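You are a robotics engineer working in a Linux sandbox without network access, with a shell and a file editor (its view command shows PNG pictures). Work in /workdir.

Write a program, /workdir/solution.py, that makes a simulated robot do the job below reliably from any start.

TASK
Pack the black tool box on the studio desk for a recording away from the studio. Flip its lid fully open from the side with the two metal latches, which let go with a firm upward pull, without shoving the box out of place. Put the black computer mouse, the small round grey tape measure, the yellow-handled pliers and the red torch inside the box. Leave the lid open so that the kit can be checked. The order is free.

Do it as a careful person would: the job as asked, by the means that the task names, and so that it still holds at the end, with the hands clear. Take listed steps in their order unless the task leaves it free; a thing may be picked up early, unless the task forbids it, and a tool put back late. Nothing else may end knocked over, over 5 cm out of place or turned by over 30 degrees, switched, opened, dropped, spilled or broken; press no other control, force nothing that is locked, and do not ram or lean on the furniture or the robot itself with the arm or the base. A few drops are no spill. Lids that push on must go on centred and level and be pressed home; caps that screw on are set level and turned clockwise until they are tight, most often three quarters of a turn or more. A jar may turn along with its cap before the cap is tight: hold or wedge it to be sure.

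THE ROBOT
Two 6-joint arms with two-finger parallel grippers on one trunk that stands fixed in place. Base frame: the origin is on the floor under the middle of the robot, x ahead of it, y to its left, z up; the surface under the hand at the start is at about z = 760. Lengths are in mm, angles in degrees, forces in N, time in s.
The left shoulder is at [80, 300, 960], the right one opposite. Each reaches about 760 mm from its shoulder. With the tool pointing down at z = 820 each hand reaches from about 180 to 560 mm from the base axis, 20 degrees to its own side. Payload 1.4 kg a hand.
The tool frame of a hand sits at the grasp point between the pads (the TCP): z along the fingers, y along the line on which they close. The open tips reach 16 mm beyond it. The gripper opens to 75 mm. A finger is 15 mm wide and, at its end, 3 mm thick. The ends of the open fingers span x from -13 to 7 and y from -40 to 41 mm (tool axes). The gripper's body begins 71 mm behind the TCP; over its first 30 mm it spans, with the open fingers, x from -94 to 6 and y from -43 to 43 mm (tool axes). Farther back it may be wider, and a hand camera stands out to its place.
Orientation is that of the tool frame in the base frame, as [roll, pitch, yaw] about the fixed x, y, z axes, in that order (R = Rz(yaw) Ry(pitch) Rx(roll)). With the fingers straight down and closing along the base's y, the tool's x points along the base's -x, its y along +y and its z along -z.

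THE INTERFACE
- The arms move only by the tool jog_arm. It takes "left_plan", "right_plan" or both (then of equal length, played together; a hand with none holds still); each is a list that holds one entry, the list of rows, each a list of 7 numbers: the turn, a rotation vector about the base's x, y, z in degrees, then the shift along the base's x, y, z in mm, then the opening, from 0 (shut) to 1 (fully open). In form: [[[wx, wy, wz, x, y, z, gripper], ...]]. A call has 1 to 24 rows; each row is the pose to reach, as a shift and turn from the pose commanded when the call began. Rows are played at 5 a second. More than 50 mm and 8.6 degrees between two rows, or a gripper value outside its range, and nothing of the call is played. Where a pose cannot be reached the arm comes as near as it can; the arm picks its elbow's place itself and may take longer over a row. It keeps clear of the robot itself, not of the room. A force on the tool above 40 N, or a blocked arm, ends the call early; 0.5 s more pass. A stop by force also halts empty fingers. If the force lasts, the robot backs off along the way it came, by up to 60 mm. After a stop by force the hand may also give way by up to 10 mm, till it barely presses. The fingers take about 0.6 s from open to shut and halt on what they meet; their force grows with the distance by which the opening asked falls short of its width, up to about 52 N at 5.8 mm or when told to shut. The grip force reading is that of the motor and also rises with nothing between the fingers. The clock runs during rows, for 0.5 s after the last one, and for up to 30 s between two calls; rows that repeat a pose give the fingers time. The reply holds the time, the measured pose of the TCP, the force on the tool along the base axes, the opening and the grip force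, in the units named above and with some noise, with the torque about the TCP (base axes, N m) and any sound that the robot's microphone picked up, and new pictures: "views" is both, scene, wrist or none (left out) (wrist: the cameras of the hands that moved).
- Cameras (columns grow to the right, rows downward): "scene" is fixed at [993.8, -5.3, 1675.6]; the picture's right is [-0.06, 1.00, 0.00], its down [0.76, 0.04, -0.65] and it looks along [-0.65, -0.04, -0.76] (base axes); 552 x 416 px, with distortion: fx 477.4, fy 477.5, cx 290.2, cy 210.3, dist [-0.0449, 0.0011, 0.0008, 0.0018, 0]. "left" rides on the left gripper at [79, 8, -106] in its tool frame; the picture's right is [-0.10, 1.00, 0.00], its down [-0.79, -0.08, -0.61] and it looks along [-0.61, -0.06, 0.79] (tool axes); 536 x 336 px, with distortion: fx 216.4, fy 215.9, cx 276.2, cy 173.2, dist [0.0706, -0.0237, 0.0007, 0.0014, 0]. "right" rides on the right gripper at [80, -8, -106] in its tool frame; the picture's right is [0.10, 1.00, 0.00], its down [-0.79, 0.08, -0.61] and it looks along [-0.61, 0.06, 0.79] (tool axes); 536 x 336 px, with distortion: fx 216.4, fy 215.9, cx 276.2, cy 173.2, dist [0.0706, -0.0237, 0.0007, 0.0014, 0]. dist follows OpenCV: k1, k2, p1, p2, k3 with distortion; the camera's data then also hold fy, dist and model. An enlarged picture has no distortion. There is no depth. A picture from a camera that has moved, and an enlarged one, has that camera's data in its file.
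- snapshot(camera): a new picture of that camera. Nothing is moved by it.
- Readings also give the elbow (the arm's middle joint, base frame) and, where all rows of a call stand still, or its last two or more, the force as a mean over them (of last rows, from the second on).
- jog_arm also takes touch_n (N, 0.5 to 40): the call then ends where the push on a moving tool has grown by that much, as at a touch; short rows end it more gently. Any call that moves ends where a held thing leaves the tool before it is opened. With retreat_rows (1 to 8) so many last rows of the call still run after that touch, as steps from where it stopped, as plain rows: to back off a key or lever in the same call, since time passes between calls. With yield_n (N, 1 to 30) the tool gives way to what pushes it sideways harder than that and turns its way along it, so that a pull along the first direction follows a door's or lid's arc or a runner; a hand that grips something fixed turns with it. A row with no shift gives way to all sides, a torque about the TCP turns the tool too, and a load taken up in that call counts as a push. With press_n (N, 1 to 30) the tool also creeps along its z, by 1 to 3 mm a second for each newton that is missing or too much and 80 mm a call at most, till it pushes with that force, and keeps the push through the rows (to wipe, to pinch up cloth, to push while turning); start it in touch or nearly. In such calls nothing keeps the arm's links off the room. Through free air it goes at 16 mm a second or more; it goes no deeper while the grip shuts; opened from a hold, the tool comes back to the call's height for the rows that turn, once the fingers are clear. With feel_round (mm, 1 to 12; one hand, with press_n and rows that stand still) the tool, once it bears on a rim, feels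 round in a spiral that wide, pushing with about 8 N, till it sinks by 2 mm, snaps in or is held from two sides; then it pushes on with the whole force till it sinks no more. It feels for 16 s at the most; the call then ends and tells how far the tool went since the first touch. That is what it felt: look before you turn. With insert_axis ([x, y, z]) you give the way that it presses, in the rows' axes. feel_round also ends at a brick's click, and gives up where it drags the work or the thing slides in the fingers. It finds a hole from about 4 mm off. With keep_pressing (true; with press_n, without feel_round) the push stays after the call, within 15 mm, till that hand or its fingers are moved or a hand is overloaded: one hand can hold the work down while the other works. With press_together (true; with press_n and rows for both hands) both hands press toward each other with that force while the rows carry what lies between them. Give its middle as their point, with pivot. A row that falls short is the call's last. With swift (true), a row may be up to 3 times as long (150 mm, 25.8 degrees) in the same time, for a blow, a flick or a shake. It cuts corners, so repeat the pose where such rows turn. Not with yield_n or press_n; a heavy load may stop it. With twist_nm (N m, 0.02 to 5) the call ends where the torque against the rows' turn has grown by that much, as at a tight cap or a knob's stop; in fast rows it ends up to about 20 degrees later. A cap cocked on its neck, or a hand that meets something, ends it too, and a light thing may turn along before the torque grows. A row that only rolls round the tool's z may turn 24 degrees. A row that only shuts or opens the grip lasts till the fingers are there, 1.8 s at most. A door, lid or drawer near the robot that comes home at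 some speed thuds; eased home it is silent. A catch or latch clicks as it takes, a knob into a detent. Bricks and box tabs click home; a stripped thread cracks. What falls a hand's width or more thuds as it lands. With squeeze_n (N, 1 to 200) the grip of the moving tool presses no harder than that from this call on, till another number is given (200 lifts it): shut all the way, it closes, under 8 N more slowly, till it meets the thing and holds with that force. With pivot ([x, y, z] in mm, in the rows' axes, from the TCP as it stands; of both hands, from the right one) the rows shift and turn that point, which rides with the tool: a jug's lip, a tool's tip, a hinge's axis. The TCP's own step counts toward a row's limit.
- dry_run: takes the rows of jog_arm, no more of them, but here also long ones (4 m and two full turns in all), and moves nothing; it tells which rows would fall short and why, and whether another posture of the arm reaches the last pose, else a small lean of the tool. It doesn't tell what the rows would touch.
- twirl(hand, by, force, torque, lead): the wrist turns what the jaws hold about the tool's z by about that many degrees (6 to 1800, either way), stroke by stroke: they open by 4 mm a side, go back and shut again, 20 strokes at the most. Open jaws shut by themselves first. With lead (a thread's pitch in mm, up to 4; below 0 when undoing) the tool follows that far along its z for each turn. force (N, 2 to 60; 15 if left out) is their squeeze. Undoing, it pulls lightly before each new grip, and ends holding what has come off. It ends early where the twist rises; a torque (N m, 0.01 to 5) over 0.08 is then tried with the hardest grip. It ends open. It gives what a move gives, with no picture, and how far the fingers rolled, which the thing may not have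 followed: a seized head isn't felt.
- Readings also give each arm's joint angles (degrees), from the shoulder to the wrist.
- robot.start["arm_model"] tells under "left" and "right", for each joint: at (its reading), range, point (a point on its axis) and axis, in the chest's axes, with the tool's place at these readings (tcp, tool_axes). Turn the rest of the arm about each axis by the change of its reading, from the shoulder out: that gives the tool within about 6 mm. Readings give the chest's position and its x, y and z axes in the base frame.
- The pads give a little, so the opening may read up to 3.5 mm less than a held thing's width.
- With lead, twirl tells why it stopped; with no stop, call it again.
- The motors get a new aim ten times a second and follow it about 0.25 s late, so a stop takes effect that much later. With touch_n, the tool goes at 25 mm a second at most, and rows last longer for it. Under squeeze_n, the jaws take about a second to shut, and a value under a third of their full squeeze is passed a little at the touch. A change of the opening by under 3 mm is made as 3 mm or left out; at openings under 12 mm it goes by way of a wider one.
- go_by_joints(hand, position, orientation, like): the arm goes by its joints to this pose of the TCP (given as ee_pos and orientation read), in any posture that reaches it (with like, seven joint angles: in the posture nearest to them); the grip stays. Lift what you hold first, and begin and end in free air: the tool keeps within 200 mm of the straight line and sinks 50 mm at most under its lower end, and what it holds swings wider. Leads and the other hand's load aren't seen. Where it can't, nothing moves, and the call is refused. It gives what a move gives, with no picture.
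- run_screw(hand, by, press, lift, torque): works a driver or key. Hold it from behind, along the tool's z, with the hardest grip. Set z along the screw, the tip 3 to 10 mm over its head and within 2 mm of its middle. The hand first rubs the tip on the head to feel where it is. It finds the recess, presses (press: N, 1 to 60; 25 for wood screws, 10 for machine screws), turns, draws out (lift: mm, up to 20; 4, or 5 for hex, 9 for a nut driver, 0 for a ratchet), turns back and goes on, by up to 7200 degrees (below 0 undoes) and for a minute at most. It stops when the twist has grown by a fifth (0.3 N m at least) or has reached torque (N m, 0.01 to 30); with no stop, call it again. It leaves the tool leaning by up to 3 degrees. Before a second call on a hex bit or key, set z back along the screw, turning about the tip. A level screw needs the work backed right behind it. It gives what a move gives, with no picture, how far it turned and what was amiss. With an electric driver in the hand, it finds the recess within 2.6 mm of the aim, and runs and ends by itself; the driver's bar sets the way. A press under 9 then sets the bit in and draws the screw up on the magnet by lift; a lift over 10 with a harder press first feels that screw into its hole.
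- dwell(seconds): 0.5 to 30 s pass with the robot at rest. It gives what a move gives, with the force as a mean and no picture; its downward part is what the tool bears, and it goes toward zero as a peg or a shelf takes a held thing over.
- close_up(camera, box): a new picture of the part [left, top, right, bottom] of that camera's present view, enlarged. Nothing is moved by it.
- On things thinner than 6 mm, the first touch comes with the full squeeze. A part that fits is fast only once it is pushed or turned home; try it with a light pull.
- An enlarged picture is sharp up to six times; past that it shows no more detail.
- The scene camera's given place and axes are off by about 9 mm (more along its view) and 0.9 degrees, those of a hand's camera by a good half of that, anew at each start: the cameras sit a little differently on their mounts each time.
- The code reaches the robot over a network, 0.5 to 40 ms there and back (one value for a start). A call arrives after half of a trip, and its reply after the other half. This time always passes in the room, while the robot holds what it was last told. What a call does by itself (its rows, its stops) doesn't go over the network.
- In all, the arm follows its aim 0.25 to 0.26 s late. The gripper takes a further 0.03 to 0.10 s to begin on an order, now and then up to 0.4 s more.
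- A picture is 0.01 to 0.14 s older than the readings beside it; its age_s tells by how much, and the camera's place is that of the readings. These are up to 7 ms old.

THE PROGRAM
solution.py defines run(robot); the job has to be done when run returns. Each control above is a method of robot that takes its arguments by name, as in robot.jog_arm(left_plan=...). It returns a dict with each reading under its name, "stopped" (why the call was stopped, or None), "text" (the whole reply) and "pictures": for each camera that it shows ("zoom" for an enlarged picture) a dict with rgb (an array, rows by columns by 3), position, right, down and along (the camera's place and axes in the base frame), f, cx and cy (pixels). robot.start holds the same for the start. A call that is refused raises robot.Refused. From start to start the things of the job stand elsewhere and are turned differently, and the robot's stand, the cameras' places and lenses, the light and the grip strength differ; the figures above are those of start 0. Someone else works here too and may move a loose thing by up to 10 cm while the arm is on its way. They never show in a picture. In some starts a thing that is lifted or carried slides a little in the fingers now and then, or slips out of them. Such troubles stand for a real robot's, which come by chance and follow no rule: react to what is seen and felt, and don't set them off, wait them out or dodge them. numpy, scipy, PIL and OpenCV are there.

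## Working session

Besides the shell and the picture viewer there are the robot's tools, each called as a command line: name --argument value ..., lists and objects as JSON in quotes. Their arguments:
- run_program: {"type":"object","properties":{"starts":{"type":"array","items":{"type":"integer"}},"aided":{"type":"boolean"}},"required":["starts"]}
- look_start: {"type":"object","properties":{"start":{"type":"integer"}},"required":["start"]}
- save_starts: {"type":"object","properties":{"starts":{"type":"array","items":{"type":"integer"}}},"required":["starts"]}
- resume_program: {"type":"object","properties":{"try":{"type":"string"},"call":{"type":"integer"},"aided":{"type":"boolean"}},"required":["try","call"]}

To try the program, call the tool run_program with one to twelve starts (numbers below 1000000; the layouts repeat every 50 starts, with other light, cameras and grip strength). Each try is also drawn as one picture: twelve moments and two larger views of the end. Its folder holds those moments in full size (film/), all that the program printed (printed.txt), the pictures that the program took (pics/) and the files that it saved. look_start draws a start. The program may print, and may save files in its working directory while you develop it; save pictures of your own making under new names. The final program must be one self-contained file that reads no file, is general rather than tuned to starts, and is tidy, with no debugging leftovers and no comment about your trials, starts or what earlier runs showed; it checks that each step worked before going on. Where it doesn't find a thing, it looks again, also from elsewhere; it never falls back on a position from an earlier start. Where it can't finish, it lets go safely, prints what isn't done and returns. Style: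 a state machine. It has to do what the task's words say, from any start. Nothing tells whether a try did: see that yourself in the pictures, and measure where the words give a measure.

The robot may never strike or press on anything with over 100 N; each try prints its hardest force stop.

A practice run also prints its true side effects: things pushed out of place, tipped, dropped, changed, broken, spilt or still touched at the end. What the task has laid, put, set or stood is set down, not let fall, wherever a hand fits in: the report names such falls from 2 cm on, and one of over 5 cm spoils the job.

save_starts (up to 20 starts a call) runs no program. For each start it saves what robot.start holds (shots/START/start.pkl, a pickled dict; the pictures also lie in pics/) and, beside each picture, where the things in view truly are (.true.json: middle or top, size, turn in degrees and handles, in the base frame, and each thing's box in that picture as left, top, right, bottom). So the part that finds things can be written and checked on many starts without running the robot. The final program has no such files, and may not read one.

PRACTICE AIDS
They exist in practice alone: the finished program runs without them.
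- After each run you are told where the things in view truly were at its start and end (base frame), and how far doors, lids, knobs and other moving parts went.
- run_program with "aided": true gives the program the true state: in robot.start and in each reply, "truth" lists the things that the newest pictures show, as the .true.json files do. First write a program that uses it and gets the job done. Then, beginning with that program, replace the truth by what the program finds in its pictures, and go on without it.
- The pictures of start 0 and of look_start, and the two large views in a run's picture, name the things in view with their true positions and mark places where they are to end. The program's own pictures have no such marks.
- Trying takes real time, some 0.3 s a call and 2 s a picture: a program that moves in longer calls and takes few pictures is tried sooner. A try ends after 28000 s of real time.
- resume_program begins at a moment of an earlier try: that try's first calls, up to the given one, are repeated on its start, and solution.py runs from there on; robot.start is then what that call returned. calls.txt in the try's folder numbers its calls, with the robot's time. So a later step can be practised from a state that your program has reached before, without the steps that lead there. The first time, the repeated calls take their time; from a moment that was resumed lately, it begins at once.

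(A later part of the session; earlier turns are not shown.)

```bash
cd /workdir; ls; ls dev; cat dev/final.sh; cat dev/build.sh; cat dev/state.py | cut -c1-300; wc -l dev/p*.py
```

```text
dev
pics
runs
shots
solution.py
start0
view
boxD.pkl
boxP.pkl
build.sh
common.py
data.py
dry.py
eps.py
fake.py
feas.py
feas2.py
final.sh
kin.py
lib0.py
mkck.py
mkstate.py
mont.py
off.py
ov_arm.py
p0_head.py
p1_kin.py
p2_eye.py
p2b_cal.py
p2c_find.py
p3_arm.py
p4_box.py
p4_old.bak
p5_things.py
p6_job.py
p6_old.bak
p6_old2.bak
p6_old3.bak
probe_bot.py
probe_latch.py
sfm.py
sim.py
sim2.py
sim3.py
state.py
sub.py
t1.py
t10.py
t11.py
t12.py
t13.py
t14.py
t15.py
t16.py
t17.py
t18.py
t19.py
t2.py
t20.py
t21.py
t22.py
t23.py
t24.py
t25.py
t3.py
t30.py
t31.py
t32.py
t33.py
t34.py
t35.py
t36.py
t37.py
t38.py
t39.py
t4.py
t40.py
t41.py
t42.py
t43.py
t44.py
t45.py
t46.py
t47.py
t48.py
t5.py
t50.py
t51.py
t52.py
t53.py
t54.py
t55.py
t56.py
t57.py
t58.py
t59.py
t6.py
t60.py
t61.py
t62.py
t63.py
t64.py
t65.py
t66.py
t67.py
t68.py
t69.py
t7.py
t70.py
t71.py
t72.py
t73.py
t74.py
t75.py
t76.py
t77.py
t78.py
t79.py
t8.py
t80.py
t81.py
t9.py
tail_lid.py
tail_log.py
tail_res.py
x1.py
x10.py
x11.py
x12.py
x13.py
x2.py
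x3.py
x4.py
x5.py
x6.py
x7.py
x7lib.py
x8.py
x9.py
#!/bin/sh
cd /workdir/dev; cat p0_head.py p1_kin.py p2_eye.py p2b_cal.py p2c_find.py p3_arm.py p4_box.py p5_things.py p6_job.py | grep -v '#D$' > ../solution.py
python3 -m py_compile ../solution.py && grep -n 'note(\|watch(\|truth\|#D' ../solution.py; wc -l ../solution.py
#!/bin/sh
# usage: build.sh [dev tails...]
cd /workdir/dev; cat p1_kin.py p2_eye.py p2b_cal.py p2c_find.py p3_arm.py p4_box.py $(ls p5_*.py 2>/dev/null) p6_job.py "$@" > ../solution.py

STATES=[([86.5, 291.0, 432.4, 1085.2, 291.0, -434.0, 1085.8], 'c$~$Vd3+Q_+Q$<Dhymn~Q$V7i1Vsc_UCvA+Vw6Zo8pKh9p=YK;Pnb;4Q{6)j2$?`mj&O(uIV6Z2;l58H*{VI<OWE7K+1p+BU~k`d&pP^;8JLyj{o@@zpH6r6Q_u7LJyrEo%@FJ2y*({0%^y+>W6EsZ2Wf?4YazWFx@3F1(HBVf=_X`o8HL`i^ie@&26U~4ZrS`Xq?VY_J<h`nR0g*(4?U{k_H51RX9NQ(WNO{HPu<j11U
VERBOSE=1; DEV_PATIENCE=0
     8 dev/p0_head.py
   318 dev/p1_kin.py
   130 dev/p2_eye.py
    98 dev/p2b_cal.py
   161 dev/p2c_find.py
   173 dev/p3_arm.py
   237 dev/p4_box.py
   246 dev/p5_things.py
   586 dev/p6_job.py
    51 dev/probe_bot.py
    40 dev/probe_latch.py
  2048 total
```

```bash
cd /workdir/dev; cat p6_job.py
```

```text
# ----------------------------------------------------------------- the job

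SURVEY = np.array([[-25, 30, 70, 75, 40, 75], [-40, 10, 95, 65, 35, 110], [-35, -5, 110, 80, 35, 100],
                   [50, 20, 70, 80, -5, 60], [30, 30, 35, 80, 30, 100], [40, -40, 115, 65, 10, 40],
                   [-20, -40, 95, 75, 20, -75], [45, 5, 105, 45, -35, -95], [55, 10, 95, 60, -40, -110],
                   [30, 30, 65, 75, -30, -65]], float)
PARK = np.array([-30, -10, 90, 75, 0, 0], float)
FIXED = [DESK_TOP, CHEST, MAST]
UNSEEN = Solid([700, 0, DESK], [520, 900, 215])
CAMERA = np.array([80.0, 0.0, -106.0])
BOX_WEIGHT, LID_WEIGHT, LID_RISE = 17.0, 6.0, 12.0
LID_TRIES, THING_TRIES, PATIENCE = 10, 7, 30
FAINT = 0.2


def own(side, q):
    """A posture of the right arm, mirrored for the left one."""
    return q * np.array([-SIDES[side], 1, 1, 1, -SIDES[side], -SIDES[side]])


class Job:
    """The state machine: each state is a method that returns the name of the next one."""

    def __init__(self, robot):
        self.robot = robot
        self.arms = {side: Arm(robot, side) for side in SIDES}
        self.arms["right"].other, self.arms["left"].other = self.arms.values()
        self.things = [Thing(forms) for forms in FORMS]
        self.views, self.bystanders, self.brink, self.box, self.home, self.reach = [], [], None, None, None, None
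        self.thing, self.move = None, None
        self.latched, self.tries, self.failures, self.returns = True, 0, 0, 0

    # -- helpers

    def room(self, but=None):
        """What stands still, without the box."""
        return FIXED + self.bystanders + [solid for thing in self.things if thing is not but and not thing.held
                                          for solid in thing.solids()]

    def around(self, arm):
        """Everything that an arm keeps clear of on its way."""
        return self.room() + self.box.solids() + arm.other.solids(margin=15)

    def on_desk(self, places):
        return self.brink.distance(frames(places)[0]) > 0

    def go(self, arm, q, margin=35.0):
        if not arm.travel(q, self.around(arm), margin):
            raise Failed("the %s arm met something on its way" % arm.side)

    def park(self, arm):
        self.go(arm, own(arm.side, PARK))

    # -- looking round

    def survey(self):
        """Take pictures all round, calibrate the arms by them, and find the box, the things and what stands near."""
        high, first = FIXED + [UNSEEN], not self.views
        for arm in self.arms.values() if first else ():
            self.views.append(View(arm.side, self.robot.start))
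            tcp = arm.pose[0]
            arm.straight(np.append(tcp[:2], max(tcp[2], DESK + 235)), step=30)
            arm.travel(own(arm.side, PARK), high)
        for arm in self.arms.values():
            for q in SURVEY if first else SURVEY[RANDOM.permutation(len(SURVEY))[:5]] + RANDOM.uniform(-9, 9, (5, 6)) * (1, 0, 0, 0, 1, 1):
                arm.travel(own(arm.side, q), high + arm.other.solids(), 20)
                self.views.append(arm.look())
            arm.travel(own(arm.side, PARK), high + arm.other.solids(), 20)
        matches = calibrate(self.views, {side: arm.calibration for side, arm in self.arms.items()})
        for arm in self.arms.values():
            arm.goal = arm.q
        place, score = BOX_LOOK.locate(self.views, (330, -250), (760, 350), tries=3)[0]
        note("matches", matches, "box", place, round(score, 2))  #D
        if matches < 150 or score < 0.45:
            raise Failed("the box is not clearly seen")
        both = place + np.array([[0, 0, 0], [0, 0, 180]])
        self.box = Box(both[agreement(LATCH_EDGES, "grey", 0.6, self.views, *frames(both)).argmax()])
        self.home, self.brink = self.box.place.copy(), desk_brink(self.views)
        note("brink", self.brink.centre[0] + 500, rotvec(self.brink.axes)[2])  #D
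        for thing in self.things:
            thing.place, score = thing.kind.look.locate(self.views, *REGION, self.box.solids(), allowed=self.on_desk)[0]
            thing.seen = score > thing.kind.sure + 0.12
            note(thing.kind.name, thing.place, round(score, 2), offset(self, thing))  #D
        for look, count, height, radius in ((BOTTLE_LOOK, 1, 215, 36), (CUP_LOOK, 2, 95, 45)):
            for place, score in look.locate(self.views, (300, -650), (740, 600), self.box.solids() + self.bystanders, tries=16)[:count]:
                if score > 0.33:
                    self.bystanders.append(Solid([*place[:2], DESK], (0, 0, height - 0.6 * radius), radius=radius))
                    note("bystander", height, place[:2], round(score, 2), level=2)  #D
        return "choose"

    def look_at(self, arms, points, distance, screens, earlier):
        """A picture of some points, by the arm that sees them best and from another side than `earlier` views."""
        def score(q):
            tcp, axes, _ = forward(arm.side, q)
            eye = tcp + apply(axes, CAMERA)
            x, y, z = np.moveaxis(unit(points - eye[:, None]) @ axes, -1, 0)
            down, across, ray = abs(np.degrees(np.arctan2(-x, z)) - 17), abs(np.degrees(np.arcsin(y))), unit(middle - eye)
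            value = -(2 * np.maximum(down - 11, 0) + 2 * np.maximum(across - 33, 0) + 0.3 * (down + across)).mean(1)
            value -= 0.1 * abs(np.linalg.norm(middle - eye, axis=1) - distance) + 60 * np.maximum(ray[:, 2] + 0.75, 0)
            value -= 0.04 * np.linalg.norm((q - arm.goal) * Q_WEIGHT, axis=1) + 60 * sum(s.hides(eye, middle) for s in screens)
            value -= sum(60 * np.maximum(0.5 - np.linalg.norm(ray - unit(middle - view.position), axis=1), 0) for view in earlier)
            return value + 2 * room_and_gap(arm.side, q, arm.balls, solids, 40)

        plans, middle = [], points.mean(0)
        for arm in arms:
            arm.opening, solids = OPEN, self.around(arm)
            plans.append((*search(score, Q_LOW + 12, Q_HIGH - 12, 4000, 7), arm))
        q, _, arm = max(plans, key=lambda plan: plan[1])
        self.go(arm, q)
        return arm.look()

    def find_box(self):
        """Look at the box and correct its place and its lid's angle."""
        box, views = self.box, []
        corners = grid((-190, 190), (-95, 95), [125])
        points = np.vstack([pose_of(frame, corners)[0] for frame in (box.frame, box.frame, box.lid_frame(box.angle))])
        screens = [box.block(box.lid_frame(box.angle), (0, 0, 150), (260, 140, 30))] if box.is_open else []
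        for reach, least in ((45, 0.3), (120, 0.28), (120, 0.24)):
            for arm in self.arms.values():
                views.append(self.look_at([arm], points, 450, screens, views))
            fits = [box.fit(views, reach, (0, 4)), (None, 0) if self.latched else box.fit(views, reach, (80, 108))]
            (_, rival), (state, score) = sorted(fits, key=lambda fit: fit[1])
            note("box fit", state[:3] - box.place, state[3], score, rival)  #D
            if score > max(least, rival + 0.06) and np.linalg.norm(state[:2] - box.place[:2]) < 0.8 * reach:
                unmoved = box.is_open and np.linalg.norm(state[:2] - box.place[:2]) < 15
                box.place, box.angle = (state[:3] + box.place) / 2 if unmoved else state[:3], state[3]
                self.home = self.home if self.tries else box.place.copy()
                return
        raise Failed("the box is not where it was")

    def spot(self, thing, centre, reach, in_box):
        """Look at an area from two sides, then more closely at its likeliest spot; True if the thing is there."""
        def allowed(places):
            return (self.box.contains(places) == in_box) & self.on_desk(places)

        level, aim, views = DESK + in_box * Box.FLOOR, centre, []
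        screens = self.box.solids() + self.bystanders
        for _ in range(4):
            points = np.append(aim, level + 20) + grid((-1, 1), (-1, 1), [0]) * (reach / 2 if len(views) < 2 else 30)
            views.append(self.look_at(self.arms.values(), points, 280, self.box.solids(), views))
            if len(views) > 1:
                found = [(place, score - thing.doubt(place), kind) for kind in thing.forms
                         for place, score in kind.look.locate(views, centre - reach, centre + reach, screens, level, 20, allowed)]
                place, score, kind = max(found, key=lambda find: find[1] - find[2].sure)
                note("  spot", len(views), in_box, kind.name, place - thing.place, score, truth(self, thing, place))  #D
                if score > kind.sure + 0.08 * (len(views) == 2):
                    thing.kind, thing.place, thing.packed, thing.seen = kind, place, in_box, True
                    return True
                if score < FAINT:
                    break
                aim = place[:2]
        return False

    def find(self):
        """Look for a thing round its last place, then in the box and all over the desk."""
        thing = self.thing
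        areas = [(thing.place[:2], 150, False)]
        if self.box.is_open:
            areas.insert(1 - self.box.contains(thing.place), (self.box.place[:2], 200, True))
        wide = grid((310, 580), (-400, -60, 280))
        areas += [(centre, 180, False) for centre in sorted(wide, key=lambda centre: np.linalg.norm(centre - thing.place[:2]))]
        if not any(self.spot(thing, *area) for area in areas):
            thing.tries += 3
            print("The %s is not to be seen." % thing.kind.name)
        return "choose"

    # -- the lid

    def come_to_bar(self, lift):
        arm = self.arms[lift.side]
        arm.opening = 50.0
        self.go(arm, lift.posture(0, 30))
        arm.settle()
        return arm

    def take_bar(self, arm, lift, press=4):
        """Grip the carry bar deep between the pads, and note how the hand then lies in the box's frame."""
        arm.weight, arm.opening, arm.squeeze = 0.0, 50.0, 200
        arm.straight(*lift.poses(1), step=6)
        for arm.weight, arm.opening, arm.squeeze, rows in ((-3, 28.0, 200, 3), (-press, 0.0, 2, 5), (-press, 0.0, 200, 3)):
            arm.play([arm.goal] * rows)
        self.check_bar(arm)
        origin, axes = self.box.frame
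        self.box.place[:2] += (arm.miss @ axes[:, 1]) * axes[:2, 1]
        lift.held = (arm.pose[0] - self.box.frame[0]) @ axes, axes.T @ arm.pose[1]
        note("bar", arm.side, arm.width, "miss", arm.miss @ self.box.frame[1], level=2)  #D

    def check_bar(self, arm):
        if not 14 < arm.width < 30:
            raise Failed("the carry bar is not in the hand")

    def leave_bar(self, arm, lift, angle):
        arm.grip(50)
        arm.weight, arm.trim = 0.0, np.zeros(6)
        arm.straight(*lift.poses(angle, 30))

    def move_bar(self, arm, lift, height):
        """Bring the bar over the box's own place, with the box hanging by `height` or sliding on the desk.

        False if it comes up too easily for the whole box to hang from it.
        """
        tcp, axes = pose_of(Box(self.home).frame, *lift.held)
        arm.weight, arm.trim = BOX_WEIGHT * (height > 0), np.zeros(6)
        aim = inverse(arm.side, tcp + (height or 2) * UP, axes, nearest=True)
        arm.follow(joint_line(arm.q, aim), 8)
        for _ in range(8):
            miss = arm.miss * (1, 1, height > 0)
            note("  move_bar", height, arm.miss @ self.box.frame[1], arm.width, level=3)  #D
            self.check_bar(arm)
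            if miss[2] > 12:
                return False
            if np.linalg.norm(miss) < (4 if height else 7):
                break
            arm.trim = np.clip(arm.trim + swung(arm.side, aim, -0.7 * miss) - aim, -8, 8)
            arm.play([aim] * 2)
        self.box.place = self.home + np.append((arm.pose[0] - tcp)[:2], rotvec(arm.pose[1] @ axes.T)[2])
        return True

    def lower_bar(self, arm, lift):
        """Let the bar down in a grip that it can turn in, and tell from the hand where the box then stands."""
        self.check_bar(arm)
        tcp, axes = pose_of(self.box.frame, *lift.held)
        arm.weight, arm.trim = 0.0, np.zeros(6)
        arm.squeeze = 10 if arm.pose[0][2] > tcp[2] + LID_RISE else arm.squeeze
        arm.follow(joint_line(arm.q, inverse(arm.side, tcp, axes, nearest=True)), 8)
        arm.play([arm.goal] * 3)
        self.check_bar(arm)
        self.box.place[:2] += arm.miss[:2]

    def set_back(self, arm, lift):
        """Where the box has shifted, draw it back to its own place by the bar."""
        if np.linalg.norm((self.box.place - self.home) * (1, 1, 2)) > 12:
            self.move_bar(arm, lift, 0)
            arm.trim = np.zeros(6)
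            arm.play([arm.q] * 2)

    def lid_comes(self, arm, lift):
        """In a light grip, pull too weakly for the whole box and roll the hand as the lid would; True if the lid comes up."""
        arm.squeeze, arm.trim = 18, np.zeros(6)
        for arm.weight, angle in ((7, 5), (9, 9), (11, 13)):
            tcp, axes = (pose_of(self.box.lid_frame(part), *lift.held) for part in (5, angle))
            arm.play([inverse(arm.side, tcp[0], axes[1], nearest=True)] * 5)
            self.check_bar(arm)
            rise = arm.pose[0][2] - DESK - lift.held[0][2]
            note("  pull", arm.weight, "rise", round(rise), arm.width, level=2 - (rise > 8))  #D
            if rise > LID_RISE:
                return True
        return False

    def plan_unlatch(self):
        plans, plane = [], self.box.frame[1][:, 1:]
        for (side, arm), style in itertools.product(self.arms.items(), (Flick, Knock)):
            lift = max((Lift(self.box, side, angle, self.room(), style.LEAN, BOX_WEIGHT * (style.HANG > 0)) for angle in (18, 8)),
                       key=lambda lift: min(lift.value, 5) + 0.4 * lift.angle)
            if lift.value > -15:
                holder = [solid for tug in ((0, 0), style.TUG) for solid in arm.solids(swung(side, lift.posture(0), plane @ tug), 12)]
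                plans.append((lift, style(self.box, arm.other.side, self.room() + holder)))
        if not plans:
            raise Failed("the carry bar is out of reach")
        return max(plans, key=lambda plan: min(plan[0].value, 0) + plan[0].value + plan[1].value)

    def jolt(self, arm, lift, blow, level):
        """Both hands' brisk rows; they end with the box on the desk and the striking hand clear."""
        helper, plane = arm.other, self.box.frame[1][:, 1:]
        tugs, strokes = blow.LEVELS[min(level, len(blow.LEVELS) - 1)]
        if blow.HANG and not self.move_bar(arm, lift, blow.HANG):
            return
        height = blow.HANG and arm.pose[0][2] - DESK - lift.held[0][2]
        helper.follow(joint_line(helper.goal, blow.posture(blow.START, height=height)), 10)
        helper.settle()
        watch(self, "ready", height, arm.miss @ self.box.frame[1], helper.miss @ self.box.frame[1], level=2)  #D
        self.check_bar(arm)
        start = arm.goal
        rows = [arm.order(swung(arm.side, start, plane @ tug)) for tug in tugs]
        arm.weight, arm.trim = 2.0, np.zeros(6)
        rows.append(arm.order(swung(arm.side, start, (4 - blow.HANG) * UP)))
< truncated lines 279-281 >
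...      helper.follow(joint_line(helper.goal, blow.posture(blow.CLEAR)), 20)

    def unlatch(self):
        """One hand pulls the carry bar up firmly. Where that only lifts the box, the other one jolts it, harder each time."""
        lift, blow = self.plan_unlatch()
        note("lift", lift.side, lift.angle, lift.choice, round(lift.value), type(blow).__name__, blow.choice, round(blow.value))  #D
        helper = self.arms[blow.side]
        self.park(helper.other)
        helper.opening = 0.0
        self.go(helper, blow.posture(blow.CLEAR), 25)
        arm = self.come_to_bar(lift)
        while True:
            self.take_bar(arm, lift)
            self.set_back(arm, lift)
            self.latched = not self.lid_comes(arm, lift)
            self.lower_bar(arm, lift)
            if not self.latched or self.tries > LID_TRIES:
                break
            self.take_bar(arm, lift, 7)
            if self.tries:
                self.jolt(arm, lift, blow, self.tries - 1)
            else:
                self.move_bar(arm, lift, 10)
                watch(self, "pulled", arm.miss @ self.box.frame[1], level=2)  #D
            self.tries += 1
            self.lower_bar(arm, lift)
            if arm.adrift:
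                raise Failed("the hands were stopped short")
        self.leave_bar(arm, lift, 0)
        watch(self, "set back", self.box.place - self.home, "latched", self.latched)  #D
        self.find_box()
        return "choose"

    def plan_lid(self):
        room = self.room()
        plans = [(Lift(self.box, side, 103, room + arm.other.solids(own(arm.other.side, PARK))), None) for side, arm in self.arms.items()]
        for angle in (20, 14, 9):
            if max(lift.value for lift, _ in plans) > 6:
                break
            for side, arm in self.arms.items():
                lift = Lift(self.box, side, angle, room)
                if lift.value > -10:
                    holder = arm.solids(lift.posture(0)) + arm.solids(lift.posture(angle))
                    push = Push(self.box, arm.other.side, angle, room, holder)
                    lift.value = min(lift.value, push.value + 6)
                    plans.append((lift, push))
        return max(plans, key=lambda plan: plan[0].value)

    def swing_lid(self, arm, lift, start, end):
        angles = np.linspace(start, end, int((end - start) / 3.5) + 2)[1:]
        jog({arm: [arm.order(lift.posture(angle), self.box.lid_load(angle)) for angle in angles]})

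    def open_lid(self):
        """Raise the lid by its bar; where that hand cannot take it all the way, the other one pushes it over."""
        lift, push = self.plan_lid()
        note("lift", lift.side, lift.angle, lift.choice, round(lift.value), push and (push.choice, round(push.value)))  #D
        helper = self.arms[lift.side].other
        self.park(helper)
        if push:
            self.park(helper.other)
            helper.opening = 0.0
            self.go(helper, push.posture(push.first, 70))
            helper.settle()
        arm = self.come_to_bar(lift)
        self.take_bar(arm, lift)
        self.latched = not self.lid_comes(arm, lift)
        if self.latched:
            self.lower_bar(arm, lift)
            raise Failed("the lid does not come up")
        self.swing_lid(arm, lift, min(lift.angle, 9), lift.angle)
        self.check_bar(arm)
        watch(self, "lifted", arm.width, arm.miss @ self.box.frame[1])  #D
        if push:
            helper.straight(*push.poses(push.first), step=10)
            helper.weight = LID_WEIGHT / 3
            helper.play(push.posture(np.linspace(push.first, push.wedge, 4)))
            watch(self, "under", helper.miss @ self.box.frame[1])  #D
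        self.leave_bar(arm, lift, lift.angle)
        self.box.angle = lift.angle if push else Box.WIDE_OPEN
        self.park(arm)
        watch(self, "left")  #D
        if push:
            helper.play(push.posture(np.arange(push.wedge, push.LAST, 2.5)))
            watch(self, "pushed", helper.miss @ self.box.frame[1])  #D
            helper.weight = 0.0
            helper.straight(helper.pose[0] - 25 * self.box.frame[1][:, 1])
            helper.opening = OPEN
            self.box.angle = Box.WIDE_OPEN
            self.park(helper)
        self.find_box()
        watch(self, "end")  #D
        if not self.box.is_open:
            raise Failed("the lid did not stay open")
        return "choose"

    # -- the things

    def plan_move(self, thing):
        """The next move for a thing and its worth: into the box, or first to a spot from which that goes better."""
        opened, room = Box(self.box.place, Box.WIDE_OPEN), self.room(thing)
        self.reach = self.reach or {side: Reach(opened, side, FIXED + self.bystanders) for side in SIDES}
        packed = [solid for other in self.things if other.packed and other is not thing for solid in other.solids()]

        def packings(anywhere):
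            return [Packing(thing, side, room, opened, self.reach[side], packed, anywhere) for side in SIDES]

        plans = [(packing.value, packing) for packing in packings(False)]
        direct = max(value for value, _ in plans)
        for packing, side in itertools.product(packings(True) if direct < 8 else (), SIDES):
            if packing.value > direct + 8:
                staging = Staging(thing, side, room + opened.solids(), self.brink, packing)
                plans.append((packing.value + min(staging.value - 10, 0) - 8, staging))
                if not self.box.is_open and staging.value < 10:
                    staging = Staging(thing, side, room + self.box.solids(), self.brink, packing, early=True)
                    plans.append((packing.value + min(staging.value - 10, 0) - 11, staging))
        return max(plans, key=lambda plan: plan[0])[::-1]

    def choose(self):
        """Pick the next step. A thing that is better taken while the lid is shut is moved aside first."""
        left = [thing for thing in self.things if not thing.packed and thing.tries < THING_TRIES]
        if not self.box.is_open:
            left = [thing for thing in left if not thing.waits]
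            if not left:
                return "finish" if self.latched and self.tries > LID_TRIES else "unlatch" if self.latched else "open_lid"
        if not left:
            return "finish"
        thing = self.thing = min(left, key=lambda thing: thing.tries)
        if not thing.seen:
            return "find"
        self.move, value = self.plan_move(thing)
        note(thing.kind.name, type(self.move).__name__, self.move.side, self.move.choice, value, "fall", self.move.choice is not None and self.move.target(self.move.choice)[2], level=2 - self.box.is_open - self.move.early)  #D
        if not self.box.is_open and not self.move.early:
            thing.waits = True
        elif value > -8 - 12 * thing.tries:
            return "pick"
        else:
            thing.tries, thing.seen = thing.tries + 1, self.move.choice is not None
        return "choose"

    def lies_there(self, arm, thing, trust):
        """Look at a thing from right above it; True, with its place corrected, if it still lies there."""
        look, views = thing.kind.look, [arm.look()]
        place, score = look.adjust(views, thing.place)
        other, rival = look.locate(views, place[:2] - 110, place[:2] + 110, self.box.solids(), DESK, 12, self.on_desk)[0]
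        note("  hover", place - thing.place, score, "rival", other - place, rival, truth(self, thing, place))  #D
        doubt = 0.02 * thing.tries
        if score + doubt < thing.kind.sure - 0.1 or score + doubt < rival - 0.08 and np.linalg.norm(other[:2] - place[:2]) > 8:
            return False
        thing.place = thing.place + trust * (place - thing.place)
        return True

    def pick(self):
        """Come down over the thing in two steps, each time making sure that it still lies there, and take it."""
        move, thing = self.move, self.thing
        kind, arm, hover = move.kind, self.arms[move.side], move.choice[4]
        self.park(arm.other)
        arm.opening = OPEN
        self.go(arm, inverse(arm.side, *backed(*move.hold(), hover), nearest=True))
        arm.settle(3)
        thing.seen, thing.tries = False, thing.tries + 1
        there = self.lies_there(arm, thing, 1.0)
        if there:
            arm.straight(*backed(*move.hold(), move.CLOSE), step=15)
            arm.settle()
            there = self.lies_there(arm, thing, 0.5)
        if not there:
            thing.missed.append(thing.place)
            arm.straight(*backed(*move.hold(), hover), step=15)
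            return "find"
        arm.grip(kind.opening)
        done = arm.straight(*move.hold(), step=8)
        arm.weight = -kind.press
        done = done and arm.play([arm.goal] * 2)
        note("  down", arm.miss @ arm.pose[1], "dz", arm.miss[2], arm.goal[2])  #D
        if not done or np.linalg.norm(arm.miss) > 12:
            raise Failed("the fingers met something over the " + kind.name)
        arm.opening, arm.squeeze = 0.0, kind.squeeze
        arm.play([arm.goal] * 7)
        note("  grip", arm.width, arm.miss @ arm.pose[1])  #D
        if not kind.fits(arm.width):
            thing.missed.append(thing.place)
            raise Failed("the %s is not in the hand" % kind.name)
        arm.weight, arm.load = kind.weight, np.c_[move.load(move.choice), kind.balls[:, 3]]
        thing.held, self.returns = True, 0
        self.carry(arm, backed(*move.hold(), hover), 10)
        note("  up", arm.width, truth(self, thing), level=2)  #D
        return "put"

    def carry(self, arm, pose, step, slack=15.0):
        """A straight move with the thing in the hand; where it is held up, the hand goes back."""
        start = forward(arm.side, arm.goal)[:2]
        done = arm.straight(*pose, step=step)
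        if done and np.linalg.norm(arm.miss) > slack:
            arm.settle(slack)
        if not self.thing.kind.fits(arm.width):
            raise Failed("the %s has slipped" % self.thing.kind.name)
        if not done or np.linalg.norm(arm.miss) > slack:
            note("  held up", arm.miss, truth(self, self.thing))  #D
            arm.straight(*start)
            raise Failed("the %s met something" % self.thing.kind.name)

    def let_go(self, arm):
        """Open the fingers a little, and note where that leaves the thing."""
        thing = self.thing
        origin, axes = pose_of(arm.pose, *relative(self.move.grip(self.move.choice)))
        thing.place, thing.held = np.append(origin[:2], np.degrees(np.arctan2(axes[1, 0], axes[0, 0]))), False
        arm.weight, arm.load, arm.opening = 0.0, np.zeros((0, 4)), min(arm.width + 13, OPEN)
        arm.play([arm.goal] * 4)

    def set_down(self, arm, way):
        """Carry the thing to the last pose of a way, go down it to the first, let go and come back."""
        self.go(arm, inverse(arm.side, *way[-1], nearest=True))
        note("  over", arm.width, truth(self, self.thing))  #D
        for pose in way[:0:-1]:
            self.carry(arm, pose, 12, 15 if pose is not way[1] else 30)
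            arm.settle(2.5 if np.linalg.norm(arm.miss) < 8 else np.inf)
        self.carry(arm, backed(*way[0], 0, -3), 6, 45)
        note("  set", arm.width, arm.miss, truth(self, self.thing))  #D
        self.let_go(arm)
        arm.straight(*way[1], step=8)
        arm.straight(*way[-1], step=20)
        note("  left", truth(self, self.thing, self.thing.place))  #D

    def put(self):
        """Set the thing down in the box, or on its spot on the desk."""
        move = self.move
        self.set_down(self.arms[move.side], [backed(*move.target(move.choice)[:2], *step) for step in move.WAY_OUT])
        self.thing.tries -= 1
        self.thing.packed, self.thing.waits = isinstance(move, Packing), True
        return "check"

    def check(self):
        """See that the thing lies where it was put. What was let go deep in the box is there unless it shows outside."""
        thing = self.thing
        if not self.spot(thing, thing.place[:2], 70, thing.packed) and thing.packed:
            self.spot(thing, self.box.place[:2], 200, True) or self.spot(thing, self.box.place[:2], 330, False)
        return "choose"

    # -- failures and the end

    def lower(self, arm):
        """With no way left to a better spot, lower what the hand holds till it stands, and let go."""
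        for _ in range(30):
            if not arm.straight(forward(arm.side, arm.goal)[0] - 15 * UP) or arm.miss[2] > 12:
                break
        self.let_go(arm)

    def empty(self, arm):
        """Take a held thing back to where it lay, and draw the fingers off whatever they touch."""
        if len(arm.load):
            arm.play([arm.goal] * 3)
            if not self.thing.kind.fits(arm.width):
                note("  slipped at", arm.pose[0], arm.width, truth(self, self.thing, self.thing.place))  #D
                self.let_go(arm)
            elif self.returns == 3:
                self.lower(arm)
            else:
                self.returns += 1
                self.set_down(arm, [backed(*self.move.hold(), back) for back in (0, 22, self.move.choice[4])])
        if arm.opening < OPEN:
            arm.weight, arm.trim, arm.opening = 0.0, np.zeros(6), min(arm.width + 13, OPEN)
            arm.play([arm.q] * 3)
            arm.straight(*backed(*arm.pose, 35))
            arm.opening = OPEN

    def recover(self):
        """After a failed step: empty the hands, and see how the box stands."""
        for arm in self.arms.values():
            self.empty(arm)
        if self.failures > PATIENCE:
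            return "finish"
        if not self.box:
            return "survey"
        self.find_box()
        return "choose"

    def finish(self):
        """Take a last look at the lid, and get the hands clear."""
        if self.box and self.failures <= PATIENCE:
            was_open = self.box.is_open
            self.find_box()
            if was_open and not self.box.is_open:
                raise Failed("the lid has fallen")
        for arm in self.arms.values() if self.box else ():
            self.park(arm)
        return "done"

    def report(self):
        undone = ["the %s is not in the box" % thing.kind.name for thing in self.things if not thing.packed]
        undone += [] if self.box and self.box.is_open else ["the lid is not open"]
        print("Not done: %s." % "; ".join(undone) if undone else "The kit is in the box and the lid is open.")


def run(robot):
    job, state = Job(robot), "survey"
    job, state = resumed(job, state)  #D
    while state != "done" and job.failures < PATIENCE + 4:
        checkpoint(job, state)  #D
        try:
            state = getattr(job, state)()
        except (Failed, robot.Refused) as problem:
            print("%s: %s" % (state, problem))
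            job.failures, state = job.failures + 1, "recover"
            if job.failures > DEV_PATIENCE: break  #D
    checkpoint(job, state)  #D
    job.report()
```

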